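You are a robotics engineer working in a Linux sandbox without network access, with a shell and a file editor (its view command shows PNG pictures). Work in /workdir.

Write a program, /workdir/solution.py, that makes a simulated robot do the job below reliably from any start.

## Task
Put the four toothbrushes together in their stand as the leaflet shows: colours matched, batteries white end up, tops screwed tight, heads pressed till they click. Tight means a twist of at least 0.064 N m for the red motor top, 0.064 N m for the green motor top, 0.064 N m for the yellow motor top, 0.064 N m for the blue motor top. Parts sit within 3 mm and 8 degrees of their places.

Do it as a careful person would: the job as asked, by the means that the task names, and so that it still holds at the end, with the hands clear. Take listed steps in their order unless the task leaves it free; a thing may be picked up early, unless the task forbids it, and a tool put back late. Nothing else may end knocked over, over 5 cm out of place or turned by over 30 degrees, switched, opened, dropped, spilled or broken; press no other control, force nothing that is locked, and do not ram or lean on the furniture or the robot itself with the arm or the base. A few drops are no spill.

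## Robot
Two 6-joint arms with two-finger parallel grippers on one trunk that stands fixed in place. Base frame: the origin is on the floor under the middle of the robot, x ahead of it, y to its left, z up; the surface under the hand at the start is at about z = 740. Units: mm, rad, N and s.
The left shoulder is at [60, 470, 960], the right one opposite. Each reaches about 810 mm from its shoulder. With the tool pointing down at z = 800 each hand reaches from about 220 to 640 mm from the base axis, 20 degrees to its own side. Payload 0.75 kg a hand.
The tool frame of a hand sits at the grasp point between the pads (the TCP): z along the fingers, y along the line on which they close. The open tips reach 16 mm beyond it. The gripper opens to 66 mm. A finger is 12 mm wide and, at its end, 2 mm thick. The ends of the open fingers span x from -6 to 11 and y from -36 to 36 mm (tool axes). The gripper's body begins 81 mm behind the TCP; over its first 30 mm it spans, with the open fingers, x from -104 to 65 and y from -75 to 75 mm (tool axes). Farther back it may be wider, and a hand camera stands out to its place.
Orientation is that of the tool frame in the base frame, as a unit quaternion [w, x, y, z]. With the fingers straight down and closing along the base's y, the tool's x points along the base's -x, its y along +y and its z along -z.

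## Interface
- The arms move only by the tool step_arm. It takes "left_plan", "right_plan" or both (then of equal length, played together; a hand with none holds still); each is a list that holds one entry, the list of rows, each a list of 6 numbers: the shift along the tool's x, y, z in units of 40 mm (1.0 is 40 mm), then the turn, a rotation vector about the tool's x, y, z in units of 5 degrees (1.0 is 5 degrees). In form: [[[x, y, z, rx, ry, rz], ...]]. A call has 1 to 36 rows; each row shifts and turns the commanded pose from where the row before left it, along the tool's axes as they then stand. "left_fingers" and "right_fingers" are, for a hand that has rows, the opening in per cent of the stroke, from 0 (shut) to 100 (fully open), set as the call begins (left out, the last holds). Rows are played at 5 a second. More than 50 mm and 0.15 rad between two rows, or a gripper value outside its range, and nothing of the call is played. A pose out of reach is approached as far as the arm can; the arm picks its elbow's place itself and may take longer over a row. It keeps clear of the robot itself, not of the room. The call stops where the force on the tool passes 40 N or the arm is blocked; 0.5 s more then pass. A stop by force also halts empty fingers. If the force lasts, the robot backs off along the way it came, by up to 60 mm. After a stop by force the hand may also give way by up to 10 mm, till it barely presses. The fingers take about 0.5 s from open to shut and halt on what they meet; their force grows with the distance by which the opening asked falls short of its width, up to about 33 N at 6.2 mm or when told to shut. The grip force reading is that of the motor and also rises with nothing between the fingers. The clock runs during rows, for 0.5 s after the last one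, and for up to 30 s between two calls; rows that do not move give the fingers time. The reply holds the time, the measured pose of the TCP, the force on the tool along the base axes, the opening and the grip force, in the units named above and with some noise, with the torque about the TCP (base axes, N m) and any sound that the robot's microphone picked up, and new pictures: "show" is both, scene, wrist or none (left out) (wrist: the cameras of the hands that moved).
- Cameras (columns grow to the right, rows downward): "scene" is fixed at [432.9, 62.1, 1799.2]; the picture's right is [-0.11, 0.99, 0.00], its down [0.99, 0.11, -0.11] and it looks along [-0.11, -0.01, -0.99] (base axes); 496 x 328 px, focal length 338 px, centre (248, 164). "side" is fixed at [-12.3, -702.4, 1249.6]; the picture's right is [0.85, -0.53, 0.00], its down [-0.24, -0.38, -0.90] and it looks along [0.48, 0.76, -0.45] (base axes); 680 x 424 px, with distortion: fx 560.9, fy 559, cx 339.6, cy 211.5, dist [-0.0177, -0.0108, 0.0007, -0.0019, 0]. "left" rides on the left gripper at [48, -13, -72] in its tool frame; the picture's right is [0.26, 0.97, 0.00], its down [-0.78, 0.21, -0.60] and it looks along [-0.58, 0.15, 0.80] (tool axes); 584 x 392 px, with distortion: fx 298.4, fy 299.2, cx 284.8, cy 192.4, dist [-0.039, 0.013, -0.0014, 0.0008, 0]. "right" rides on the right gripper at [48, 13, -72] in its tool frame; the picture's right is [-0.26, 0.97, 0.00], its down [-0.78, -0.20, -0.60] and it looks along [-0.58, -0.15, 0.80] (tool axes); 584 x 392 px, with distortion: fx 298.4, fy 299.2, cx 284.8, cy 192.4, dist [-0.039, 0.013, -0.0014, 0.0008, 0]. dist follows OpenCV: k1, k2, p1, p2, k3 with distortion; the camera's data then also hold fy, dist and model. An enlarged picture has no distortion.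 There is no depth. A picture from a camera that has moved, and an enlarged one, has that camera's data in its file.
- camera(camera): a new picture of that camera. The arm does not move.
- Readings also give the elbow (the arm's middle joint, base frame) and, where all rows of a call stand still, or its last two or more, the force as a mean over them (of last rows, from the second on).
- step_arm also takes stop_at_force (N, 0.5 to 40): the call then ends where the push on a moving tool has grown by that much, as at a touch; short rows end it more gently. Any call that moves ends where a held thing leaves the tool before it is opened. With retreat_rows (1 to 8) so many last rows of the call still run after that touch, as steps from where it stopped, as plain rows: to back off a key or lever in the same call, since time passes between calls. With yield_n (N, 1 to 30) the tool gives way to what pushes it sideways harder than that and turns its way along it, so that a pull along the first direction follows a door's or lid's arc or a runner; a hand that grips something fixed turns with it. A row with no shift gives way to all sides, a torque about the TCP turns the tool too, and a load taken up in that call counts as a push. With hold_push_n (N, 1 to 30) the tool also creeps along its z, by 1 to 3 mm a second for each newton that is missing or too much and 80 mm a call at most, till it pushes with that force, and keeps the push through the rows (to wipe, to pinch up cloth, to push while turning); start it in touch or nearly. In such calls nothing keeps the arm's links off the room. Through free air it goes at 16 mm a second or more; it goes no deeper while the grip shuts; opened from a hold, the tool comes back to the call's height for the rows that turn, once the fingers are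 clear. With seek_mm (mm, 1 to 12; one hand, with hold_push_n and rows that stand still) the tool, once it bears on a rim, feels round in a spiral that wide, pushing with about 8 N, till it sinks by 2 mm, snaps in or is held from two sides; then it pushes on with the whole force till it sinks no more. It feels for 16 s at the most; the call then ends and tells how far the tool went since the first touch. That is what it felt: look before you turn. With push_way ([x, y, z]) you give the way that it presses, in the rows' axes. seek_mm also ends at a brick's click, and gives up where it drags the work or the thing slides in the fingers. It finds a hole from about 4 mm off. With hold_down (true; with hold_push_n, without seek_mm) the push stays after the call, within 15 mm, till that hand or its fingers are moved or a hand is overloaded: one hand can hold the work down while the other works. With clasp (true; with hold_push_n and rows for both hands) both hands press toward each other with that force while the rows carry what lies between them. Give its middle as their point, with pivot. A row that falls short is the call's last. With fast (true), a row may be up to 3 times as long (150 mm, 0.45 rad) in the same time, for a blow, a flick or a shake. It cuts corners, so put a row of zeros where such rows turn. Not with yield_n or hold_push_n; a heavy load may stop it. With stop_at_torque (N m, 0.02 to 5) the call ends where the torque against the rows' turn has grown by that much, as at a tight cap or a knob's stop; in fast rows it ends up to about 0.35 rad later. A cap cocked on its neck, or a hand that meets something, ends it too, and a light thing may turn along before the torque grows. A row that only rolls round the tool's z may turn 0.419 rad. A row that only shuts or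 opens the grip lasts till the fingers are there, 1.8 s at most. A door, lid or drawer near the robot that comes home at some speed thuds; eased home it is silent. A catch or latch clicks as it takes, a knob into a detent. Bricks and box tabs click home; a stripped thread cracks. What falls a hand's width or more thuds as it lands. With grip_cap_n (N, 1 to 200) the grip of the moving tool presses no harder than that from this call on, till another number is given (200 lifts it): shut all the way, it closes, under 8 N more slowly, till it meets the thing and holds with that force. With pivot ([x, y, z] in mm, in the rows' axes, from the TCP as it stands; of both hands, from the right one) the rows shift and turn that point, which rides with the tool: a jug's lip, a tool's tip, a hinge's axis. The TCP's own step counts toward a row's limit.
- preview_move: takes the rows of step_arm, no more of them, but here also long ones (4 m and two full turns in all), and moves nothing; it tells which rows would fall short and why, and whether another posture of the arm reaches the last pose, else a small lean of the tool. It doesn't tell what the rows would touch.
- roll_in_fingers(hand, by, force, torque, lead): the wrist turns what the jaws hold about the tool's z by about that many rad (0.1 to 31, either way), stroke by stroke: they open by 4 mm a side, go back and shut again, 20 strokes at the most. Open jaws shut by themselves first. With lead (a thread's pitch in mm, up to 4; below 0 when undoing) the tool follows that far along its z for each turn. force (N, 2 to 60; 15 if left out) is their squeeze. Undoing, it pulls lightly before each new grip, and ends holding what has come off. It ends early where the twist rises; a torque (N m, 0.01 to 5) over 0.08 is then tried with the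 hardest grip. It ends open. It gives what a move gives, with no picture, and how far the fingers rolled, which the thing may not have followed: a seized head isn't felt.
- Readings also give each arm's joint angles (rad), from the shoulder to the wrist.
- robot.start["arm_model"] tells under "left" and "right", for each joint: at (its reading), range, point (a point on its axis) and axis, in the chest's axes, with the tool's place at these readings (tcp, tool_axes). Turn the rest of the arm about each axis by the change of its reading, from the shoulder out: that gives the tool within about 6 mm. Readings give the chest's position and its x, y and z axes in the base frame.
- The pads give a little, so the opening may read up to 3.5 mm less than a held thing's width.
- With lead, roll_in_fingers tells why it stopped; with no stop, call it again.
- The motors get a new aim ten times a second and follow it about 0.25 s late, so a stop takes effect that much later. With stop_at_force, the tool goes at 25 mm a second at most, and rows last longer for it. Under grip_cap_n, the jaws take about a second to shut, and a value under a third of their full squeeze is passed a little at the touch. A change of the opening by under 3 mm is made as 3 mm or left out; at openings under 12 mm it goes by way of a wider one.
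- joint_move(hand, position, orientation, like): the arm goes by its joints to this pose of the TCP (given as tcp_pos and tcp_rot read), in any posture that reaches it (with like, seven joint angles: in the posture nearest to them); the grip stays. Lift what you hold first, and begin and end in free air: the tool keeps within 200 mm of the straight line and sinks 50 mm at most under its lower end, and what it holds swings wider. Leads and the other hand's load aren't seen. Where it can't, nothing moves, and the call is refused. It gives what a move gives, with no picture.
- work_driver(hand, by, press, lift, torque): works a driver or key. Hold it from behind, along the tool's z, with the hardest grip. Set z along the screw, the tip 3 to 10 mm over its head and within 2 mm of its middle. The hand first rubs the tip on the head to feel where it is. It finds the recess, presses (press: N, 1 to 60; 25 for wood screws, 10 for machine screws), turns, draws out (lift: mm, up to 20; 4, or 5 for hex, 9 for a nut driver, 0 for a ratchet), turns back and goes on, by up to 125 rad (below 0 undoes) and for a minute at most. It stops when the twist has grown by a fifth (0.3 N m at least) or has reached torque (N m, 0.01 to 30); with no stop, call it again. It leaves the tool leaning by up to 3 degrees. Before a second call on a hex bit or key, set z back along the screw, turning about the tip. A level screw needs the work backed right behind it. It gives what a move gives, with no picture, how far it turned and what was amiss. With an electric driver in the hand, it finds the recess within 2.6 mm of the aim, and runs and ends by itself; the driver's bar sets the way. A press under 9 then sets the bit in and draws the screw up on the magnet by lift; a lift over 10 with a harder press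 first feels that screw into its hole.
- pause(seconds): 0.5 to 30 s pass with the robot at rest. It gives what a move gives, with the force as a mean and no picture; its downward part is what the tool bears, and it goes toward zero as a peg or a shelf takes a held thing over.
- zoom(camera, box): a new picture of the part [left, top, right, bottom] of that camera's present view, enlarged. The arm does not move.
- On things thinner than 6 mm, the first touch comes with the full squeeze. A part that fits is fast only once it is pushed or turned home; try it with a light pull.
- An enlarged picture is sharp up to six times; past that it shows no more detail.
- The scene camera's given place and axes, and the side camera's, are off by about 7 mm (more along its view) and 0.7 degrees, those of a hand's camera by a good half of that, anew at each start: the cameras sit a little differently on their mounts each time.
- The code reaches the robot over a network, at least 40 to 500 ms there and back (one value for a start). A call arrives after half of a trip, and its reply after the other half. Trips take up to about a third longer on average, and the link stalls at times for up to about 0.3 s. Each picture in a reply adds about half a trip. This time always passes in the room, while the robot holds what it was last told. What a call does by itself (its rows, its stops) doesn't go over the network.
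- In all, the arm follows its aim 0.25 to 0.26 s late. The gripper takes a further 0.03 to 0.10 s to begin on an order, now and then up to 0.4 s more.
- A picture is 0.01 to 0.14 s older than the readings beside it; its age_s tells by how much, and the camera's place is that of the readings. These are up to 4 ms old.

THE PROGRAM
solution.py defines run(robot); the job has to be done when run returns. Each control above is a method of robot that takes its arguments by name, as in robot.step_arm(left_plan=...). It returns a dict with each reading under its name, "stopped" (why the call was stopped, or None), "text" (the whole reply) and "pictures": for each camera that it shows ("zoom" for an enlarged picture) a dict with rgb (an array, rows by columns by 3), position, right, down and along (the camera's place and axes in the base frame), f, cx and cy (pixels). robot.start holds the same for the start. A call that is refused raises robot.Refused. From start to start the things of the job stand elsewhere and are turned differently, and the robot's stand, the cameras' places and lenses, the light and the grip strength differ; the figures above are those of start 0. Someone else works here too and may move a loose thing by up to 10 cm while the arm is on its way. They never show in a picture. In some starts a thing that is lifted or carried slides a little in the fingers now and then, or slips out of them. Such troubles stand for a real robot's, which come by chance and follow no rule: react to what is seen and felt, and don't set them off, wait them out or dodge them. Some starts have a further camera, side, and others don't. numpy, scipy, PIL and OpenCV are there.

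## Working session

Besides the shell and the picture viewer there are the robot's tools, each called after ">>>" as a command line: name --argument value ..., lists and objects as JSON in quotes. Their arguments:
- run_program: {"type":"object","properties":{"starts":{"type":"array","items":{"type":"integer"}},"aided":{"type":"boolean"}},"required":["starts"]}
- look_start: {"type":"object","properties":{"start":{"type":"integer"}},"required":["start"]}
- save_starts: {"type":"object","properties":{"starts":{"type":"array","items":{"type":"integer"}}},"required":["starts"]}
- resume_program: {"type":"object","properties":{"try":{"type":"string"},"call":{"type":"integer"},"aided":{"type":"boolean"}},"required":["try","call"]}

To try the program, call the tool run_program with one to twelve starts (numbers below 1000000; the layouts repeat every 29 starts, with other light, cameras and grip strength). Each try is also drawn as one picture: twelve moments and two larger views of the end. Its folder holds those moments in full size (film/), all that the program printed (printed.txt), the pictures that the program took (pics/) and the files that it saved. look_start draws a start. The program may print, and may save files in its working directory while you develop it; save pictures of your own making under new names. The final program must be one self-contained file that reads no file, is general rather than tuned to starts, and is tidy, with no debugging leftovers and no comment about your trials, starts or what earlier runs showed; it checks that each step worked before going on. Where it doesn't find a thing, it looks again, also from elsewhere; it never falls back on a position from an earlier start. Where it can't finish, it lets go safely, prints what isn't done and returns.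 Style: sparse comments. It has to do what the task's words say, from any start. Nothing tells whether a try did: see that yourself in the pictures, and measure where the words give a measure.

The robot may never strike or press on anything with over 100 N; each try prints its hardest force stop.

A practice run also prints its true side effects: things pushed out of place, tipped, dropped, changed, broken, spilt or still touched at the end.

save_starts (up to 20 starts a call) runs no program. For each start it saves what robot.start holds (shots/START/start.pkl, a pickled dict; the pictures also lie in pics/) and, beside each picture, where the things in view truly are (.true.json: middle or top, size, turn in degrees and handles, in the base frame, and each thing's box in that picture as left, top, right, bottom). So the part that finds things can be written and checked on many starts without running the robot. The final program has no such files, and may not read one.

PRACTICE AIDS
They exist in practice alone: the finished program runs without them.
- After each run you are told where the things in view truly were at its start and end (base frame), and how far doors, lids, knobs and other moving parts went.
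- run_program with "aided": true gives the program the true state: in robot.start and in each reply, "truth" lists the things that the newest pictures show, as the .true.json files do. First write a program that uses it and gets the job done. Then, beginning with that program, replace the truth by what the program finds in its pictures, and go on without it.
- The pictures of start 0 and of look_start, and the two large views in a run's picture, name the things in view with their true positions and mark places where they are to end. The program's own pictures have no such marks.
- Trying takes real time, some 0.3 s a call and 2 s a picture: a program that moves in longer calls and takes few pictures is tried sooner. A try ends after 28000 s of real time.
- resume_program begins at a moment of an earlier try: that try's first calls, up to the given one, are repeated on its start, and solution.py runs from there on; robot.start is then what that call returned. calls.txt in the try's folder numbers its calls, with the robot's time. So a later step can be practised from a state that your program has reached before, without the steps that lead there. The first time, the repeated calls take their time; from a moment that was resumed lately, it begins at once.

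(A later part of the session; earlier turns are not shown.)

```bash
cd /workdir && cat src/55_plans.py && cat src/30_parts.py
```

```text
# ---------------------------------------------------------------- planning

AMPLE = 25.0
TILTS, SPINS = np.arange(-170, 181, 10) * DEG, np.arange(0, 360, 10) * DEG
# grips: height on the part's axis, how far the finger tips reach past it, spare opening, cost
GRIPS = {'handle': [(58, 10, 10, 0), (58, 6, 10, 0.5), (46, 9, 10, 0.6), (56, 3, 6, 2), (26, 5, 7, 2)],
         'battery': [(36, 6, 10, 0), (35, 3.5, 10, 0.4), (34, 2, 6, 1.5), (20, 3, 7, 2)],
         'top': [(30, 10, 10, 0), (30, 6, 10, 0.5), (37, 7, 8, 1), (30, 3, 6, 2), (11, 4, 6, 2.5)],
         'ring': [(4.4, 5, 10, 0), (4.4, 2.8, 10, 0), (5.2, 1.8, 10, 0.3), (6.2, 0.8, 10, 0.8), (6.2, 1, 5, 2)],
         'head': [(17, 7, 10, 0), (16, 3.5, 10, 0.6), (17, 5, 6, 1.5)]}
# a part is drawn across its entry with a lean, so that its low edge catches: the lean, and from where to where
LEAN = {'handle': 7 * DEG, 'battery': 10 * DEG, 'top': -7 * DEG, 'ring': 0, 'head': 0}
DRAW = {'handle': (-1.8, 1.5), 'battery': (-1.8, 5), 'top': (-3, 7), 'ring': (0, 0), 'head': (0, 0)}
# straight moves at a grasp: back along the fingers, and up
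PICKING = [(0, 0), (15, 0), (35, 0), (65, 0), (0, 20), (0, 45)]
PLACING = [(0, 0), (0, 20), (0, 45), (0, 70)]


def tool_axes(heading, tilt):
    return rot_z(heading) @ rot_y(-tilt) @ DOWN


def grasp(height, depth, heading, tilt):
    """The tool's pose in the axes of a part."""
    R = tool_axes(heading, tilt)
    return pose(R, np.multiply.outer(height, UP) + (np.asarray(depth)[..., None] - 16) * R[..., 2])


def backed(T, back, up=0):
    return shifted(T, up * UP - back * T[..., :3, 2])


def grasps(kind):
    """All grasps of a part by grip, tilt and spin, their openings and what they cost in themselves."""
    height, depth, spare, cost = np.array(GRIPS[kind]).T[..., None, None]
    G = grasp(height, depth, SPINS, TILTS[:, None])
    cost = cost + np.zeros(G.shape[:3])
    if kind == 'head':
        on_bristles = (np.abs(np.sin(SPINS)) > 0.52) & (np.abs(TILTS)[:, None] < 55 * DEG)
        cost += np.where(on_bristles, np.inf, 2 * np.sin(SPINS) ** 2)
    return G, WIDTH[kind] + spare.ravel(), cost


class World:
    """Everything that stands on the table."""

    def __init__(self, stand):
        self.stand, self.parts, self.leaflet, self.cloths = stand, [], None, None
        self.brushes = {c: Brush(c, stand.hole(c, FLOOR)) for c in stand.colours}

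    def things(self, *without):
        return [t for t in self.parts + list(self.brushes.values()) if t.solids and t not in without]

    def perched(self, part):
        return any(norm((part.middle - brush.foot)[:2]) < 15 for brush in self.brushes.values())

    def fixtures(self, X):
        """The distance from the wall at the table's left end and from the robot's platform and bases."""
        x, y, z = np.moveaxis(X, -1, 0)
        return np.min([590 - apply(inv(self.stand.T), X)[..., 1], np.maximum(x - 200, z - 845),
                       np.maximum(np.hypot(x - 60, np.abs(y) - 470) - 105, z - 1000)], 0)

    def room(self, T, balls, skip=(), other=None, ground=True):
        """The room that balls leave as they ride with each of the poses T. other are more balls."""
        X, r = apply(T, balls[:, :3]), balls[:, 3]
        room = np.full(X.shape[:-1], AMPLE)
        if ground and len(X):
            room = np.min([room, (self.stand.distance(X) - r) * np.where(r < 4.5, 8, 1), self.fixtures(X) - r], 0)
        if self.leaflet and len(X):
            soft = self.cloths.distance(X) - r
            room = np.min([room, self.leaflet.distance(X) - r + 2, 4 + np.maximum(soft, soft / 6)], 0)
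        low, high = X.min((0, 1), initial=np.inf), X.max((0, 1), initial=-np.inf)
        for thing in self.things(*skip):
            middle, reach = thing.middle, thing.length / 2 + 8 + AMPLE
            if norm(middle - np.clip(middle, low, high)) < reach + r.max():
                near = norm(X - middle) < reach + r
                steady = 2 * (abs(thing.axis[2]) < 0.5)
                room[near] = np.minimum(room[near], thing.distance(X[near]) - (near * r)[near] + steady)
        for ball in () if other is None else other:
            if norm(ball[:3] - np.clip(ball[:3], low, high)) < AMPLE + ball[3] + r.max():
                room = np.minimum(room, norm(X - ball[:3]) - r - ball[3] - 3)
        return room.min(-1)

    def cost(self, arm, T, opening, moves, skip=(), other=None, margin=0):
        """How awkward tool poses are for an arm, with the straight moves that start at them."""
        shape, T = T.shape[:-2], T.reshape(-1, 4, 4)
        cost, balls = np.full(len(T), np.inf), hand_balls(opening, arm.sign)
        q, slack = arm.solve_all(T)
        good = np.flatnonzero((slack > 0.08) & (T[:, 2, 2] < 0.4))
        room = np.full(len(T), AMPLE)
        for move in moves:
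            moved = backed(T[good], *move)
            there, spare = arm.solve_all(moved)
            room[good] = np.minimum(room[good], self.room(moved, balls, skip, other) - margin)
            good = good[(spare > 0.03) & (np.abs(there - q[good]).max(-1) < 1) & (room[good] > -1.5)]
        tight = 8 / np.maximum(room[good], 1.5) + 4 * np.maximum(1.5 - room[good], 0)
        cost[good] = (tight + 0.12 / np.minimum(slack[good], 0.5) + 0.15 * np.abs(q[good, 3])
                      + 0.05 * np.abs(q[good, 5]) + 0.4 / (q[good, 2] - 0.19) ** 2 + 1 + T[good, 2, 2])
        return cost.reshape(shape)


# an arm takes a part with one grasp; at the goal, the same grasp may have another spin
Move = namedtuple('Move', 'cost arm take give opening goal final')
# an arm turns a top clockwise through these tool poses, given in the axes of the brush
Stroke = namedtuple('Stroke', 'cost arm poses sweep')


class Planner:
    """Plans how a part gets to a goal, if need be by way of a place where the grip is changed."""

    def __init__(self, world, arms, part, avoid=()):
        self.world, self.arms, self.part = world, arms, part
        self.G, self.openings, self.own = grasps(part.kind)
        for G in avoid:
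            self.own = self.own + 3 * (norm(self.G[..., :3, 2] - G[:3, 2]) < 0.3)

    def costs(self, arm, T, moves):
        return np.array([self.world.cost(arm, T @ G, opening, moves, [self.part])
                         for G, opening in zip(self.G, self.openings)])

    def taking(self, arm):
        """Of grasps that are equally good, the one nearest to the present posture is better."""
        way = np.abs(arm.solve_all(self.part.T @ self.G)[0] - arm.q).max(-1)
        return self.costs(arm, self.part.T, PICKING) + np.minimum(way, 0.6)

    def seating(self, arm, goal):
        """Grasps are better from above, and where the camera sees the part's foot."""
        camera = self.G @ arm.camera
        foot = apply(inv(camera), np.zeros(3))
        return (self.costs(arm, goal, PLACING) + (TILTS[:, None] / 1.1) ** 2
                + ramp(-foot[..., 1] / np.maximum(foot[..., 2], 1), 0.4, 0.6)
                + 1.5 * ramp(unit(camera[..., :3, 3])[..., 2], 0.96, 0.99))

    def pair(self, arm, taking, giving, goal):
        if self.part.kind == 'head':
            total = taking + giving + self.own
            take = give = np.unravel_index(total.argmin(), total.shape)
        else:
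            total = (taking + self.own).min(-1) + giving.min(-1)
            grip = np.unravel_index(total.argmin(), total.shape)
            take, give = (*grip, (taking + self.own)[grip].argmin()), (*grip, giving[grip].argmin())
        return Move(total.min(), arm, self.G[take], self.G[give], self.openings[take[0]], goal, True)

    def rest_poses(self):
        """Poses on free spots of the mat and the table where the part could be set down."""
        stand, part = self.world.stand, self.part
        spots = grid((290, 520), (-400, 400), 10)
        spots[:, 2] = stand.ground(spots)
        rim = circle(0, part.length / 2 + 12, count=12)[0]
        spots = spots[(np.ptp(stand.ground(spots[:, None] + rim), axis=1) == 0) & (spots[:, 2] < DECK)]
        free = np.min([stand.distance(spots + 70 * UP), self.world.cloths.distance(spots)]
                      + [thing.distance(spots + 10 * UP) for thing in self.world.things(part)], 0)
        score = (np.minimum(free, 90) + 8 * np.minimum(stand.distance(spots[:, None] + rim + 9 * UP).min(1), 9)
                 - 0.05 * norm(spots - part.middle) - 0.2 * np.abs(spots[:, 0] - 380) + 2 * (spots[:, 2] - TABLE))
        lying = rot_z(np.arange(0, 360, 45) * DEG) @ rot_y(np.pi / 2)
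        hull = Part(part.kind, part.colour, np.eye(4)).hull() - part.length / 2 * UP
        for _ in range(4):
            spot = spots[score.argmax()]
            score[norm(spots - spot) < 130] -= 1000
            for R in [np.eye(3), *lying]:
                yield pose(R, spot - (hull @ R[2]).min() * UP - part.length / 2 * R[:, 2])

    def plan(self, goal):
        takings = {arm: self.taking(arm) for arm in self.arms}
        seatings = {arm: self.seating(arm, goal) for arm in self.arms}
        best = min((self.pair(arm, takings[arm], seatings[arm], goal) for arm in self.arms), key=by_cost)
        least = min((cost + self.own).min() for cost in takings.values()) + 7
        for count, T in enumerate(self.rest_poses()):
            if best.cost < least + count / 3:
                break
            there = {arm: self.costs(arm, T, PICKING) for arm in self.arms}
            first = min((self.pair(arm, takings[arm], there[arm], T) for arm in self.arms), key=by_cost)
            then = min(self.pair(arm, there[arm], seatings[arm], goal).cost for arm in self.arms)
            first = first._replace(cost=first.cost + min(then, 50) + 0.5 * (T[2, 2] < 0.5), final=False)
            best = min(best, first, key=by_cost)
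        if best.cost == np.inf:
            raise Trouble(f'there is no way to take the {self.part}')
        return best


def by_cost(option):
    return option.cost


def plan_draw(world, arm, goal):
    """The way along which a held part is best drawn into its entry, and its lean for that.
    The shoulder should not have to rise while it pushes."""
    ways, best = circle(0, 1, count=12)[0], (np.inf, EX, 0 * EX)
    upright = arm.solve_all(goal @ inv(arm.hold))[0]
    for way, share in product(ways, (1, 0.6)):
        lean = share * LEAN[arm.held.kind] * np.cross(UP, way)
        start, end = (twisted(goal, np.r_[d * way, lean], goal[:3, 3]) @ inv(arm.hold) for d in (-2, 4))
        shoulder = [arm.solve_all(start)[0][1], arm.solve_all(end)[0][1], upright[1]]
        cost = (world.cost(arm, end, arm.reading('gripper_width'), PLACING[:2], [arm.held])
                + np.maximum(-np.diff(shoulder), 0) @ [300, 100] - 5 * share)
        best = min(best, (cost, way, lean), key=lambda option: option[0])
    return best[1:]


def plan_stroke(world, arm, brush, other=None):
    """The best turn that an arm can give the top of a brush: long if it works alone, else short."""
    headings, tilts = np.arange(0, -360, -5) * DEG, np.arange(-30, 91, 6) * DEG
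    G = grasp(SEAT['top'] + 33, 9, headings, tilts[:, None])
    T = pose(p=brush.foot) @ G
    costs = world.cost(arm, T, WIDTH['top'] + 10, [(0, 0), (25, 0), (60, 0)], [brush], other)
    best = Stroke(np.inf, arm, None, 0)
    for poses, cost, q in zip(G, costs, arm.solve_all(T)[0]):
        cost = np.where(np.abs(q - np.roll(q, 1, 0)).max(1) < 0.45, cost, np.inf)
        for count in (4, 6, 10, 13, 19, 25, 31, 37, 46, 56, 61)[:None if other is None else 3]:
            spans = (np.arange(len(cost))[:, None] + np.arange(count)) % len(cost)
            total = cost[spans].max(1) + (140 if other is None else 25) / (count - 1)
            if total.min() < best.cost:
                best = Stroke(total.min(), arm, poses[spans[total.argmin()]], (count - 1) * 5 * DEG)
    return best


def plan_hold(world, arms, brush):
    """The arm and the grasp with which to hold a handle, and the stroke of the other arm."""
    headings, tilts = np.arange(0, 360, 5) * DEG, np.arange(60, 91, 5) * DEG
    G = grasp(np.array([46, 52, 58])[:, None, None], 6, headings, tilts[:, None]).reshape(-1, 4, 4)
    T, best = pose(p=brush.foot) @ G, (np.inf,)
    for holder, turner in (arms, arms[::-1]):
        costs = world.cost(holder, T, WIDTH['handle'] + 8, [(0, 0), (25, 0), (55, 0)], [brush])
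        for _ in range(8):
            k = costs.argmin()
            if costs[k] + 2 < best[0]:
                stroke = plan_stroke(world, turner, brush, placed(T[k], hand_balls(WIDTH['handle'], holder.sign)))
                if costs[k] + stroke.cost < best[0]:
                    best = (costs[k] + stroke.cost, holder, G[k], stroke)
            costs[norm(G[:, :3, 2] - G[k, :3, 2]) < 0.15] += 3
    if len(best) == 1:
        raise Trouble(f'the two hands do not fit round the {brush}')
    return best[1:]


# ---------------------------------------------------------------- parts

class Solid:
    """A body of revolution about z: rows of height, radius and the colour up to the next row."""

    def __init__(self, rows, T=np.eye(4), bore=None):
        self.s, self.r = np.array([row[:2] for row in rows], float).T
        self.colours = [row[2] for row in rows[:-1]]
        self.T, self.bore = T, bore

    def distance(self, T, X):
        """Roughly the signed distance from the surface, where T is the pose of the whole part."""
        L = apply(inv(T @ self.T), X)
        s, r = L[..., 2], np.hypot(L[..., 0], L[..., 1])
        d = np.inf
        for s0, s1, r0, r1 in zip(self.s, self.s[1:], self.r, self.r[1:]):
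            if s1 > s0:
                a, b = r - np.interp(s, (s0, s1), (r0, r1)), np.maximum(s0 - s, s - s1)
                d = np.minimum(d, np.hypot(np.maximum(a, 0), np.maximum(b, 0))
                               + np.minimum(np.maximum(a, b), 0))
        return d

    def slices(self, T):
        T = T @ self.T
        rims = [circle(apply(T, [0, 0, s]), r, T[:3, :3], 16)[0] for s, r in zip(self.s, self.r)]
        return [np.vstack(pair) for pair in zip(rims, rims[1:])]

    def balls(self):
        s = np.linspace(self.s[0], self.s[-1], int((self.s[-1] - self.s[0]) / 6) + 3)[1:-1]
        r = np.minimum(np.interp(s, self.s, self.r), np.minimum(s - self.s[0], self.s[-1] - s))
        rims = [circle(self.s[k] * UP, self.r[k] - 1, count=8)[0] for k in (0, -1)]
        return np.c_[apply(self.T, np.vstack([np.outer(s, UP), *rims])), np.r_[r, np.ones(16)]]

    def surface(self):
        out = circle(0, 1, count=8)[0]
        count = int((self.s[-1] - self.s[0]) / 9) + 2
        rings = [(s, np.interp(s, self.s, self.r), out, self.colours[np.searchsorted(self.s, s) - 1])
                 for s in self.s[0] + (np.arange(count) + 0.5) / count * (self.s[-1] - self.s[0])]
        if self.r[-1] < 9:
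            rings += [(self.s[k], 0.7 * self.r[k], 0 * out + way, self.colours[k]) for k, way in ((0, -UP), (-1, UP))]
        X, normals, names = map(np.concatenate, zip(*[(s * UP + r * out, n, [c] * 8) for s, r, n, c in rings if c]))
        return apply(self.T, X), normals @ self.T[:3, :3].T, names

    def outline(self, T, eye, colour, spacing):
        """The edges that are seen from the eye: outer outline, borders of colours, bore."""
        T = T @ self.T
        p, a = T[:3, 3], T[:3, 2]
        h = (eye - p) @ a
        e1 = unit(eye - p - h * a + 1e-6)
        e2, rho = np.cross(a, e1), (eye - p) @ e1
        axes = np.c_[e1, e2, a]
        names = [colour if c == 'own' else c for c in self.colours]
        normals = unit(np.c_[np.diff(self.s), -np.diff(self.r)])
        normals = np.vstack([[0, -1], normals, [0, 1]])
        names = [names[0]] + names + [names[-1]]
        outer, inner = [], []
        for k, (s, r) in enumerate(zip(self.s, self.r)):
            X, along, out = circle(p + s * a, r, axes, int(2 * np.pi * r / spacing) + 6)
            (r0, s0), (r1, s1) = normals[k:k + 2]
            below = r0 * (rho * out @ e1 - r) + s0 * (h - s) > 0
            above = r1 * (rho * out @ e1 - r) + s1 * (h - s) > 0
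            way = out * (r0 + r1) + a * (s0 + s1)
            for shown, name in ((below & ~above, names[k]), (above & ~below, names[k + 1])):
                outer.append((X[shown], along[shown], way[shown], name))
            for name, other, sign in ((names[k], names[k + 1], 1), (names[k + 1], names[k], -1)):
                if name in HUES and other == 'white':
                    front = dot(out, unit(eye - X)) > 0.15
                    inner.append((X[front], along[front], sign * a, name))
            if k + 1 < len(self.s) and r1 > 0.5:
                t = np.linspace(0, 1, int((self.s[k + 1] - s) / spacing) + 3)[1:-1, None]
                ss, rr = s + t * (self.s[k + 1] - s), r + t * (self.r[k + 1] - r)
                c = (r - s1 * (h - s) / r1) / rho
                for sign in (1, -1) if abs(c) < 1 else ():
                    out = c * e1 + sign * np.sqrt(1 - c * c) * e2
                    outer.append((p + ss * a + rr * out, r1 * a - s1 * out, r1 * out + s1 * a,
                                  names[k + 1]))
        for s, r, sign in self.bore or ():
            if sign * (h - s) > 0.3 * rho:
                inner.append((*circle(p + s * a, r, axes, 16), 'dark'))
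        return outer, inner


DISC = pose(rot_y(-np.pi / 2), (0, 0, 62))
SHAPES = {
    'handle': [Solid([(0, 12.87, 'own'), (70, 12.87, 'own'), (70, 10, 'own'), (80, 9.8)],
                     bore=[(80, 8.15, 1)])],
    'battery': [Solid([(0, 7, 'own'), (40.6, 7.08, 'white'), (40.7, 7.27, 'white'), (49, 7.27)])],
    'top': [Solid([(0, 12.95, 'own'), (4, 13.15, 'white'), (10, 13.3, 'white'), (16.8, 13.2, 'own'),
                   (18, 12.95, 'own'), (40, 12.95, 'own'), (56.2, 9.4, 'own'), (56.2, 2, ''), (80, 2)])],
    'ring': [Solid([(0, 8.4, 'own'), (8.8, 8.4)], bore=[(0, 2.6, -1), (8.8, 2.6, 1)])],
    'head': [Solid([(0, 7, 'white'), (19.5, 7.05, 'white'), (44, 3.7, 'white'), (57, 3.6)]),
             Solid([(-3.4, 6.65, 'white'), (3, 6.6, 'cyan'), (3.1, 6.05, 'cyan'), (10, 6.05)], DISC)]}
LENGTH = {'handle': 80, 'battery': 50, 'top': 80, 'ring': 8.8, 'head': 69}
WIDTH = {'handle': 25.8, 'battery': 14.2, 'top': 26, 'ring': 16.8, 'head': 14.1}
# heights on a brush: where a part's foot enters, where the part is let go and where it ends
ENTRY = {'handle': 28, 'battery': 80, 'top': 80, 'ring': 150, 'head': 150}
RELEASE = {'handle': 0, 'battery': 56, 'top': 76, 'ring': 131, 'head': 135.3}
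SEAT = {'handle': 0, 'battery': 38, 'top': 70, 'ring': 126.4, 'head': 135.3}
PITCH = 2.0
TABLE, MAT, DECK, FLOOR = 740.0, 750.0, 786.0, 758.0


class Part:
    """A loose part. Its z runs from its foot upward as assembled; bristles point along -x."""

    def __init__(self, kind, colour, T):
        self.kind, self.colour, self.T = kind, colour, T
        self.solids, self.length = SHAPES[kind], LENGTH[kind]
        self.covered = -np.inf

    def __str__(self):
        return self.kind if self.kind in ('battery', 'head') else f'{self.colour} {self.kind}'

    @property
    def axis(self):
        return self.T[:3, 2]

    @property
    def middle(self):
        return self.point(self.length / 2)

    def point(self, s):
        return self.T[:3, 3] + s * self.T[:3, 2]

    def distance(self, X):
        return np.min([solid.distance(self.T, X) for solid in self.solids], 0)

    def balls(self, T):
        return placed(T, np.vstack([solid.balls() for solid in self.solids]))

    def hull(self):
        return np.vstack([X for solid in self.solids for X in solid.slices(self.T)])

    def surface(self):
        """Points on the surface in the part's own axes, their normals and their colours."""
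        X, normals, names = map(np.concatenate, zip(*[solid.surface() for solid in self.solids]))
        return X, normals, np.where(names == 'own', self.colour, names)

    def paint(self, view, mask, grow=0):
        for solid in self.solids:
            for X in solid.slices(self.T):
                view.paint(mask, X, grow)

    def edges(self, view):
        spacing = max(1.2, 3 * view.depth(self.middle) / view.f)
        outlines = [s.outline(self.T, view.eye, self.colour, spacing) for s in self.solids]
        outer = [piece for o in outlines for piece in o[0]]
        edges = Edges(outer + [piece for o in outlines for piece in o[1]])
        beside = edges.X + 0.4 * edges.normals(view.eye)
        ray = unit(beside - view.eye)
        run = np.linspace(-1, 1, 41) * np.abs(np.linspace(-1, 1, 41)) * self.length
        hit = self.distance(beside[:, None] + run[:, None] * ray[:, None]) < 0
        is_outer = np.arange(len(beside)) < sum(len(piece[0]) for piece in outer)
        covered = np.where(is_outer, hit.any(1), hit[:, run < -3].any(1))
        spaced = np.diff(np.cumsum(norm(np.cross(edges.along, ray)) + 0.1) // 1, prepend=0) > 0
        return edges.keep(spaced & ~covered & (edges.name != '') & (edges.X[:, 2] > self.covered))


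class Brush(Part):
    """What stands in one hole of the stand so far."""

    def __init__(self, colour, foot):
        self.kind, self.colour, self.T, self.foot = 'brush', colour, pose(p=foot), foot
        self.solids, self.length, self.covered = [], 0, DECK + 1
        self.kinds, self.slack, self.newcomer, self.clicked = [], 0, None, False

    def add(self, kind):
        lift = pose(p=SEAT[kind] * UP)
        for solid in map(copy, SHAPES[kind]):
            solid.T = lift @ solid.T
            self.solids.append(solid)
        self.length = max(self.length, SEAT[kind] + LENGTH[kind])
        self.kinds.append(kind)
        self.slack = 2 * (kind == 'top')


def fit_part(part, views, prior, reaches=(4, 2.5, 1.5, 0.8, 0.5), others=(), focus=None, blind=0):
    """Move a part onto its outlines in the views; prior is the information about its present pose.
    Outlines may swell a little, far ones do not tell the range of the point at the height focus, and
    each of several views may slip by its doubt. Gives the share of the edges that are in place."""
    start, masks = part.T, [np.zeros_like(view.hidden) for view in views]
    for view, mask in zip(views, masks):
        for other in others:
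            nearer = norm(other.middle - view.eye) < norm(part.middle - view.eye)
            if other is not part and (nearer or other.colour == part.colour):
                other.paint(view, mask, 2)
    sights = [part.point(part.length / 2 if focus is None else focus) - view.eye for view in views]
    errors = np.zeros((len(views), 5))
    for reach in reaches:
        T, about = part.T, part.middle
        H, g = prior.copy(), prior @ twist(T, start, about)
        counts, sums = [], []
        for view, mask, sight, error in zip(views, masks, sights, errors):
            scale = view.f / max(view.depth(about), 25)
            pixels = np.clip(reach * scale, 2, 40)
            part.T = shifted(T, error[:3] + error[4] * unit(sight))
            edges = part.edges(view)
            edges.keep(view.at(mask, view.project(edges.X)) == 0)
            offset, J, count = edges.search(view, pixels, about)
            J = np.c_[J, J[:, :3], norm(J[:, :3]), J[:, :3] @ unit(sight)]
            left = offset - J[:, 9] * error[3]
            weight = robust(left, pixels / 2) * 2
            Hv, gv = J.T @ (J * weight[:, None]), J.T @ (weight * (left + J[:, 6:] @ error))
            spread = block_diag(view.doubt * (len(views) > 1) + 1e-8 * np.eye(3), 0.04 ** 2,
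                                max((norm(sight) / 130) ** 3, blind) ** 2)
            slack = np.linalg.inv(Hv[6:, 6:] + np.linalg.inv(spread))
            H, g = H + Hv[:6, :6] - Hv[:6, 6:] @ slack @ Hv[6:, :6], g + gv[:6] - Hv[:6, 6:] @ slack @ gv[6:]
            sums.append((slack, Hv[6:, :6], gv[6:]))
            counts.append(((np.abs(left) < max(1.2, 0.5 * scale)).sum(), count))
        step = np.linalg.solve(H, g)
        part.T, errors = twisted(T, step, about), [slack @ (gv - Hv @ step) for slack, Hv, gv in sums]
    for view, error, (agree, expected) in zip(views, errors, counts):
        view.slip, view.share = error[:3], agree / (expected + 6)
    agree, expected = np.sum(counts, 0)
    return agree / (expected + 6)
```

```bash
cd /workdir && cat src/35_stand.py src/38_hand.py src/45_eyes.py && cat dev/log.py
```

```text
# ---------------------------------------------------------------- stand and mat

PLACES = 62.0 * np.array([-1.5, -0.5, 0.5, 1.5])
COLOURS = ('blue', 'yellow', 'green', 'red')
LABELS = unit([[-0.6, -0.2, 0.8], [0.55, 0.25, -0.8], [-0.6, 0.8, -0.2], [0.8, -0.4, -0.4]])


class Stand:
    """The stand on its mat. Its x points from the labels to the holes."""

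    def __init__(self, T):
        self.T, self.colours = T, list(COLOURS)

    def hole(self, colour, z=DECK):
        return apply(self.T, [8, PLACES[self.colours.index(colour)], z])

    def ground(self, X):
        L = apply(inv(self.T), X)
        x, y = np.abs(L[..., 0]), np.abs(L[..., 1])
        return np.select([(x < 40) & (y < 125), (x < 120) & (y < 325)], [DECK, MAT], TABLE)

    def distance(self, X):
        """The distance from the table, the mat, the cups on it and the stand."""
        x, y, z = np.moveaxis(apply(inv(self.T), X), -1, 0)
        cups = np.hypot(x + 30, np.abs(np.abs(y) - 205) - 30) - 10.5
        d = z - TABLE
        for side, top in ((np.maximum(np.abs(x) - 120, np.abs(y) - 325), MAT), (cups, MAT + 8),
                          (np.maximum(np.abs(x) - 40, np.abs(y) - 125), DECK)):
            d = np.minimum(d, np.where(z < top, np.maximum(side, z - top), np.hypot(np.maximum(side, 0), z - top)))
        return d

    def patches(self):
        """Points in the stand's own axes by the colour that they have."""
        out = {c: np.array([[-26 + dx, y + dy, DECK] for dx in (-4, 4) for dy in (-14, 0, 14)])
               for c, y in zip(self.colours, PLACES)}
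        out['light'] = np.array([[x, y, DECK] for x in (-26, 0, 32) for y in (-120, -62, 0, 62, 120)])
        return out

    def edges(self, view):
        pieces = [(*side, 'light') for side in rectangle(self.T, -40, 40, -125, 125, DECK, 4)]
        for colour, y in zip(self.colours, PLACES):
            label = rectangle(self.T, -34, -18, y - 20, y + 20, DECK + 0.5, 4)
            pieces += [(*side, 'vivid') for side in label]
            pieces.append((*circle(self.hole(colour), 13.65), 'dark'))
        for X, along, out in rectangle(self.T, -119.8, 119.8, -324.6, 324.6, MAT, 6):
            if (view.eye - X[0]) @ out < -20:
                pieces.append((X, along, out, 'dark'))
        return Edges(pieces)

    def paint(self, view, mask, grow=0):
        view.paint(mask, apply(self.T, [[x, y, DECK] for x in (-35, -17) for y in (-115, 115)]), grow)

    def grey(self, view):
        uv = view.project(apply(self.T, self.patches()['light']))
        return np.median(view.at(view.rgb, uv[view.shows(uv)]), 0)


def find_stand(view):
    """The stand as a fixed camera sees it, or None. Corrects that camera's colours and pose."""
    stand, best = Stand(np.eye(4)), 0.4
    tone = np.log(view.rgb + 0.03)
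    spots = np.mgrid[250:650:4, -300:300:4, 0:1].reshape(3, -1).T
    uv = view.project(spots + DECK * UP)
    spots = spots[view.shows(uv) & (shade(view.at(view.rgb, uv), 'vivid') < 0.35)]
    for yaw in np.arange(-45, 46, 3) * DEG if len(spots) else ():
        *labels, deck = (view.at(tone, view.project(spots[:, None] + X @ rot_z(yaw).T))
                         for X in stand.patches().values())
        tints = (np.mean(labels, 2) - deck.mean(1)) @ LABELS.T
        score = np.minimum(tints.max(0), 0.3).sum(1) - deck.std(1).sum(1) - np.std(labels, 2).mean((0, 2))
        if score.max() > best:
            best, found = score.max(), (yaw, spots[score.argmax()], tints[:, score.argmax()].argmax(1))
    if best == 0.4 or len(set(found[2])) < 4:
        return None
    stand.T, stand.colours = pose(rot_z(found[0]), found[1]), [COLOURS[k] for k in found[2]]
    view.balance(stand.grey(view))
    given = view.T
    if not locate(view, stand, certainty([10, 10, 10, 1, 1, 3]), 3):
        return None
    seen_at = apply(given @ inv(view.T), apply(stand.T, [[0, -100, DECK], [0, 100, DECK]]))
    dx, dy, _ = seen_at[1] - seen_at[0]
    T = pose(rot_z(np.arctan2(-dx, dy)), seen_at.mean(0) * [1, 1, 0])
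    view.T, stand.T = T @ inv(stand.T) @ view.T, T
    return stand


def aim_roughly(view, stand):
    """Turn the camera by up to some degrees, so that the stand's colours fall into place."""
    span = 0.19 * view.f
    shifts = np.mgrid[-span:span:57j, -span:span:57j].reshape(2, -1, 1).T[0][:, None]
    tone = np.log(view.rgb + 0.03)
    maps = {name: ramp(tone @ np.float32(tint), 0.15, 0.4) for name, tint in zip(COLOURS, LABELS)}
    maps['light'] = view.map('light')
    maps = {name: cv2.GaussianBlur(m, (0, 0), span / 28) for name, m in maps.items()}
    given, best = view.T, (-1,)
    for roll in np.arange(-8, 9, 2) * DEG:
        view.T = given @ pose(rot_z(roll))
        score = sum(view.at(maps[name], view.project(apply(stand.T, X)) + shifts).sum(1)
                    for name, X in stand.patches().items())
        if score.max() > best[0]:
            best = (score.max(), view.T, shifts[score.argmax(), 0])
    view.T = best[1]
    X = apply(stand.T, np.vstack(list(stand.patches().values())))
    X = X[view.shows(view.project(X) + best[2])]
    if len(X) > 3:
        rays = unit(np.insert((view.project(X) + best[2] - view.centre) / view.f, 2, 1, -1))
        view.T = pose(Rotation.align_vectors(unit(X - view.eye), rays)[0].as_matrix(), view.eye)


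def locate(view, stand, prior, reach):
    """Move the camera so that stand and mat fit its picture, from reach pixels off at most. Gives
    what the edges alone tell of a further twist (information, gradient), or None."""
    start = view.T
    for pixels in np.geomspace(max(reach, 2), 1.5, 3 + int(np.log2(max(reach, 2)))):
        offset, J, count = stand.edges(view).search(view, max(pixels, 2), view.eye)
        pull, step = prior @ twist(view.T, start, view.eye), np.zeros(6)
        for _ in range(3):
            weight = robust(offset + J @ step, pixels / 2.5) * 2
            H, g = J.T @ (J * weight[:, None]), -J.T @ (weight * offset)
            step = np.linalg.solve(H + prior, g + pull)
        view.T = twisted(view.T, step, view.eye)
    if (np.abs(offset + J @ step) < 0.6).sum() < max(60, 0.45 * count):
        view.T = start
        return None
    return H, g - H @ step


# ---------------------------------------------------------------- the hand's shape

# rows of z, half width, thickness, and how far the inner face stands back
FINGER = np.array([(16.5, 6.2, 2.2, 0), (-32, 22, 21, 8), (-48, 28, 24, 9), (-74, 23, 24, 12)])


def finger_corners(opening, side):
    return np.array([[1 + way * x, side * (opening / 2 + y), z] for z, half, thick, back in FINGER
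                     for x, y in ((half - 0.85 * back, back), (half - 0.3 * back, thick)) for way in (-1, 1)])


def finger_balls():
    balls, z = [], 15.3
    while z > -70:
        half, thick = (np.interp(-z, -FINGER[:, 0], FINGER[:, k]) for k in (1, 2))
        r = 0.55 * thick
        balls += [(1 + x, 0.57 * thick, z, r) for x in np.linspace(-1, 1, 3) * (half - 0.85 * r)]
        z -= 1.2 * r + 1.5
    return np.array(balls)


FINGER_BALLS = finger_balls()
BODY_BALLS = np.array([(x, y, -85, 17) for x in (-13, 13) for y in np.linspace(-61, 61, 9)]
                      + [(x, y, z, 19) for x, z in ((-93, -109), (-71, -120)) for y in (-9, 9)]
                      + [(-40, 0, -120, 16)] + [(0, 0, z, 31) for z in range(-110, -201, -18)])


def hand_balls(opening, sign):
    """The hand as balls in the tool's axes: rows of x, y, z and radius."""
    finger = FINGER_BALLS + [0, opening / 2, 0, 0]
    camera = [(52, 14 * sign, -82, 13), (34, 12 * sign, -88, 8)]
    return np.vstack([finger, finger * [1, -1, 1, 1], camera, BODY_BALLS])


# ---------------------------------------------------------------- looking

class Eyes:
    """Takes pictures and finds out from where they were taken."""

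    def __init__(self, link, arms):
        self.link, self.arms, self.stand = link, arms, None
        self.gains = {name: np.ones(3) for name in link.readings['pictures']}
        self.lenses = {arm: View(link.readings['pictures'][arm.side], np.ones(3)) for arm in arms}

    def fixed_views(self, name):
        """Enlarged views of the table from a fixed camera. The first call also finds the stand."""
        picture = self.link.call('camera', camera=name)['pictures'][name]
        whole = View(picture, self.gains[name])
        middle = self.enlarge(name, whole, np.array([[x, y, MAT] for x in (300, 560) for y in (-220, 320)]))
        stand = find_stand(middle)
        if stand is None:
            raise Trouble(f'the {name} camera does not show the stand')
        self.stand, self.gains[name] = self.stand or stand, middle.gains
        whole = View(picture, middle.gains)
        whole.T = self.stand.T @ inv(stand.T) @ middle.T @ inv(middle.given) @ whole.given
        tiles = [apply(self.stand.T, [[x + i, y + j, MAT + 20] for i in (-125, 125) for j in (-160, 160)])
                 for x, y in ((-80, -300), (-80, 0), (-80, 300), (130, -300), (130, 300))]
        return [self.enlarge(name, whole, tile) for tile in tiles]

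    def plain_view(self, arm, picture):
        """A hand camera's picture at the pose that the calibration gives, with the fingers masked."""
        view = View(picture, self.gains[arm.side])
        for hand in self.arms:
            hand.refresh()
        view.T = arm.T @ arm.camera @ inv(arm.read_pose() @ arm.mount) @ view.given
        for hand, side in product(self.arms, (-1, 1)):
            if hand is arm or side * unit(view.eye - hand.T[:3, 3]) @ hand.T[:3, 1] > -0.3:
                view.paint(view.hidden, apply(hand.T, finger_corners(hand.reading('gripper_width'), side)))
        grow = np.ones((int(view.f / (60 if len(arm.sightings) > 5 else 10)) | 1,) * 2, np.uint8)
        dark = cv2.dilate((view.rgb.max(2) < 0.2).astype(np.uint8), np.ones((5, 5), np.uint8))
        view.hidden = cv2.dilate(view.hidden, grow) & dark | cv2.erode(view.hidden, grow)
        return view

    def hand_view(self, arm, picture, parts):
        """The same, placed by the stand where that is in sight, which also improves the calibration."""
        view, J = self.plain_view(arm, picture), arm.camera_at(arm.read)[1]
        doubt = J @ arm.spread @ J.T + np.linalg.inv(SLACK)
        blur = np.sqrt(np.trace(doubt[3:, 3:]))
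        fingers = view.hidden.copy()
        for part in parts:
            part.paint(view, view.hidden, 2)
        if blur > 0.6 * DEG:
            aim_roughly(view, self.stand)
            doubt = np.linalg.inv(certainty([15, 15, 15, 4, 4, 4]))
        found = locate(view, self.stand, np.linalg.inv(doubt * 4), view.f * min(0.033, 8 * blur))
        if found:
            if not arm.sightings:
                view.balance(self.stand.grey(view))
                self.gains[arm.side] = view.gains
            arm.learn(arm.read, view.T, *found)
            arm.correct((view.T @ inv(arm.camera) - arm.T)[:3, 3])
        else:
            view.T = arm.T @ arm.camera
        view.doubt = arm.doubt = (0.5 if found else 4) * np.eye(3)
        view.hidden = fingers
        return view

    def zoom(self, name, view, X):
        """The part of a view that shows the points X, enlarged six times at the most."""
        uv = view.project(X)
        half = view.size / 2 * np.clip((np.ptp(uv, axis=0) / view.size).max(), 1 / 6, 1)
        middle = np.clip((uv.min(0) + uv.max(0)) / 2, half, view.size - half)
        box = [int(round(x)) for x in np.r_[middle - half, middle + half]]
        return self.link.call('zoom', camera=name, box=box)['pictures']['zoom']

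    def enlarge(self, name, view, X):
        close = View(self.zoom(name, view, X), self.gains[name])
        close.T = view.T @ inv(view.given) @ close.given
        return close

    def close_up(self, arm, X):
        lens = self.lenses[arm]
        lens.T = arm.T @ arm.camera
        shown = lens.frames(lens.project(X), -20)
        return self.plain_view(arm, self.zoom(arm.side, lens, X[shown] if shown.any() else X))
import pickle as _pk, os as _os, time as _time, sys as _sys, builtins as _bi, traceback as _tb
np.set_printoptions(precision=1,suppress=True,linewidth=220)
START=int(_os.getcwd().split('start')[-1].split('_')[0])
_logf=open('log.pkl','wb'); _txt=open('log.txt','w'); NCALL=[0]; _t0=_time.time(); NOW=[0]; LAST={}; DEPTH=[0]; JOB=[None]; TRUTH={}
import types as _ty
_m=_ty.ModuleType('sol'); _sys.modules['sol']=_m
for _k,_v in list(globals().items()):
    if isinstance(_v,type) and _v.__module__==__name__: _v.__module__='sol'; setattr(_m,_k,_v)
def rec(kind,**d): _pk.dump(dict(kind=kind,n=NCALL[0],**d),_logf); _logf.flush()
def _f(x):
    if isinstance(x,(float,np.floating)): return f'{x:.2f}'
    if isinstance(x,Arm): return x.side
    return str(x)
def say(*a): _bi.print(f'[{NCALL[0]} {NOW[0]:.0f}s]'+' '*DEPTH[0],*map(_f,a),file=_txt,flush=True)
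LIMIT=(9500,9); NTRY=[0]
def print(*a): NTRY[0]+=1; say('PRINT',*a); _bi.print(f'[{NCALL[0]}]',' '.join(map(str,a)).replace('Trying again: ','')[:60])
_call=Link.call
def _logged(self,control,**kw):
    if _time.time()-_t0>LIMIT[0] or NTRY[0]>LIMIT[1]: raise RuntimeError('dev limit')
    r=_call(self,control,**kw); NCALL[0]+=1; NOW[0]=r.get('time_s',NOW[0])
    f=sorted(_os.listdir('pics'),key=lambda n:(int(n.split('_')[0]),n))[-1] if r['pictures'] else None
    for p in r['pictures'].values(): p['file']=LAST['file']='pics/'+f
    rec('call',name=control,kw=kw,r={k:v for k,v in r.items() if k!='pictures'},file=f,wall=_time.time()-_t0)
    for t in r.get('truth') or []: TRUTH[t['name']]=t
    LAST['truth']=r.get('truth') or LAST.get('truth',[])
    extra=[x[:150] for x in r['text'].split('\n') if not x.startswith(('left_','right_','time_s','chest','left joints','right joints','pictures','truth','stops so far'))]
    if control not in('zoom','camera') and extra: say('>',extra)
    return r
Link.call=_logged
def _wrap(cls,name,before=None,after=None):
    f=getattr(cls,name)
    def g(self,*a,**k):
        s=before(self,*a,**k) if before else None; DEPTH[0]+=1
        try: r=f(self,*a,**k)
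        except Trouble as e: say('!!',name,e); raise
        finally: DEPTH[0]-=1
        try: after and after(self,r,s,*a,**k)
        except Exception: say('LOGBUG',name,_tb.format_exc()[-300:])
        return r
    setattr(cls,name,g)
_vi=View.__init__
def _view_init(self,picture,gains): _vi(self,picture,gains); self.file=picture.get('file')
View.__init__=_view_init
def keep(tag,v,parts,**k):
    rec('fit',tag=tag,file=v.file,T=v.T,gains=v.gains,hidden=np.packbits(v.hidden>0),parts=[copy(p) for p in parts if p is not None and p.solids],**k)
def _hv(self,v,pred,arm,*a,**k):
    d=twist(pred,v.T,arm.T[:3,3]); LAST['view']=v
    rec('view',file=v.file,side=arm.side,T=v.T,pred=pred,located=v.doubt[0,0]<1,gains=v.gains,tool=arm.T,read=arm.read,width=arm.reading('gripper_width'),camera=arm.camera,fix=arm.fix)
    say('view',v.file[5:-4],'innov' if v.doubt[0,0]<1 else 'unlocated',*([d[:3],'nudge',arm.nudge] if v.doubt[0,0]<1 else []))
_wrap(Eyes,'hand_view',lambda s,arm,*a,**k:arm.camera_at(arm.read)[0],_hv)
_wrap(Eyes,'close_up',None,lambda s,r,*a,**k:LAST.update(close=r))
_fit=fit_part
def fit_part(part,*a,**k):
    r=_fit(part,*a,**k); LAST.setdefault('shares',[]).append(round(float(r),2)); return r
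def shares(): return LAST.pop('shares',[])
def tilt(p): return round(angle(p.axis,UP)/DEG)
def gdesc(G): return round(np.arctan2(-G[2,0],-G[2,2])/DEG)
def near_truth(p):
    c=[t for t in LAST.get('truth',[]) if p.kind in t['name'] and (p.kind in('battery','head') or p.colour in t['name'])]
    if not c: return ''
    t=min(c,key=lambda t:norm(t['centre']-p.middle)); return f"TRUE {t['centre']} t{t['tilt']} y{t['yaw']}"
def snapshot(job):
    d={k:v for k,v in job.__dict__.items()}; link=job.link; rb,rd=link.robot,link.readings; link.robot=link.readings=None
    _pk.dump(d,open(f'state_{NCALL[0]}.pkl','wb')); link.robot,link.readings=rb,rd
def _mount(s,kind,brush,*a): JOB[0]=s; say('=== MOUNT',kind,brush); snapshot(s)
_wrap(Job,'mount',_mount)
for _n in('run_down','tighten'): _wrap(Job,_n,lambda s,b,n=_n:(say('===',n,b),JOB.__setitem__(0,s),snapshot(s)))
for _n in('let_go','put_away','set_down','insert'): _wrap(Job,_n,lambda s,*a,n=_n,**k:say(n))
_wrap(Job,'survey',lambda s:say('survey'),lambda s,r,_:(shares(),say('found',len(s.world.parts),'of',len(s.loose),*[f'{p}{p.middle.round().astype(int)}t{tilt(p)}' for p in s.world.parts]),rec('world',world=s.world)))
_wrap(Planner,'plan',None,lambda s,m,*a:say('plan',s.part,m.arm,'cost',m.cost,'take',gdesc(m.take),'give',gdesc(m.give),'open',m.opening,'tip s',apply(m.take,16*UP)[2],'' if m.final else f'STAGE {m.goal[:3,3]} {m.goal[:3,2]}'))
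_wrap(Job,'measure',lambda s,arm,p,v:(p.middle,shares()),lambda s,r,o,arm,p,v:(say('measure',p,r,'moved',p.middle-o[0],'tilt',tilt(p),'nudge',arm.nudge,shares()[:8],near_truth(p)),keep('measure',LAST['close'],[p],truth=near_truth(p))))
_wrap(Job,'refind',None,lambda s,r,_,p,v,rad,*a:say('refind',p,r,p.middle) if rad>50 or not r else None)
def _sh(s,r,o,arm,own,second=None,others=()):
    say('held',r,'foot',arm.held.point(0)-o[0][:3,3],'turn',log_rot(arm.held.T[:3,:3]@o[0][:3,:3].T)/DEG,shares(),[round(float(v.share),2) for v in (own,second) if v],near_truth(arm.held))
    for v in [own]+[second]*bool(second): keep('held',v,[arm.held,*others])
_wrap(Job,'see_held',lambda s,arm,*a,**k:(arm.held.T,shares()),_sh)
_wrap(Job,'align',lambda s,arm,v,*a:(v.eye.copy(),shares()),lambda s,r,o,arm,v,b,h:say('align',arm,v.eye-o[0],shares()) if b.solids else None)
_wrap(Job,'watch',None,lambda s,v,o,spy,t,*a,**k:say('watch',spy,'from',(v.eye-t).round()))
_wrap(Job,'inspect',lambda s,*a:shares(),lambda s,r,o,arm,b,p:(say('inspect',p,r,p.point(0)-b.foot-SEAT[p.kind]*UP,log_rot(p.T[:3,:3])/DEG,shares(),near_truth(p)),keep('inspect',LAST['close'],[p,b])))
_wrap(Job,'top_height',lambda s,*a:shares(),lambda s,r,o,h,t:(say('top z',r,shares(),near_truth(t)),keep('topz',LAST['close'],[t])))
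_wrap(Arm,'settle',lambda s,T,*a,**k:NCALL[0],lambda s,r,o,T,*a,**k:say('settle',s.foot(T)-s.foot(s.T),'n',NCALL[0]-o,'bend',s.q[2]-.19))
def _bd(s,r,T,force,path=(),rest=0,**k):
    say('bear',force,k.get('seek_mm',''),'moved',s.T[:3,3]-T[:3,3],*(['foot',s.held.point(0)-min((b.foot for b in JOB[0].world.brushes.values()),key=lambda f:norm(f-s.held.point(0)))] if s.held else []),'F',s.reading('wrist_force'),'Tq',s.reading('wrist_torque'))
_wrap(Arm,'bear_down',lambda s,*a,**k:s.T,_bd)
_wrap(Arm,'press',lambda s,f:s.T,lambda s,r,T,f:say('press',r,s.T[:3,3]-T[:3,3]))
_wrap(Arm,'close',None,lambda s,r,*a:say('closed',s.reading('gripper_width'),s.reading('grip_force')))
_pd=plan_draw
def plan_draw(w,arm,g):
    way,lean=_pd(w,arm,g); say('draw way',way,'lean',norm(lean)/DEG); return way,lean
_ps=plan_hold
def plan_hold(*a):
    h,G,s=_ps(*a); say('hold',h,gdesc(G),G[2,3],'turn',gdesc(s.poses[0]),s.sweep/DEG,s.cost); return h,G,s
_run=run; _init=Job.__init__; RESUME=(open('/workdir/tmp/resume.txt').read().split() if _os.path.exists('/workdir/tmp/resume.txt') else None)
def run(robot):
    if robot.start['time_s']>0:
        def init(self,robot):
            self.__dict__.update(_pk.load(open(RESUME[0],'rb'))); self.link.robot,self.link.readings=robot,robot.start; NCALL[0]=int(RESUME[0].split('_')[-1][:-4])
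        Job.__init__=init; Job.calibrate=lambda s:None
    try: _run(robot)
    except Exception as e: say(_tb.format_exc()); _bi.print('CRASH',repr(e)[:100])
    finally: say('END wall',_time.time()-_t0,'cpu',_time.process_time())
```

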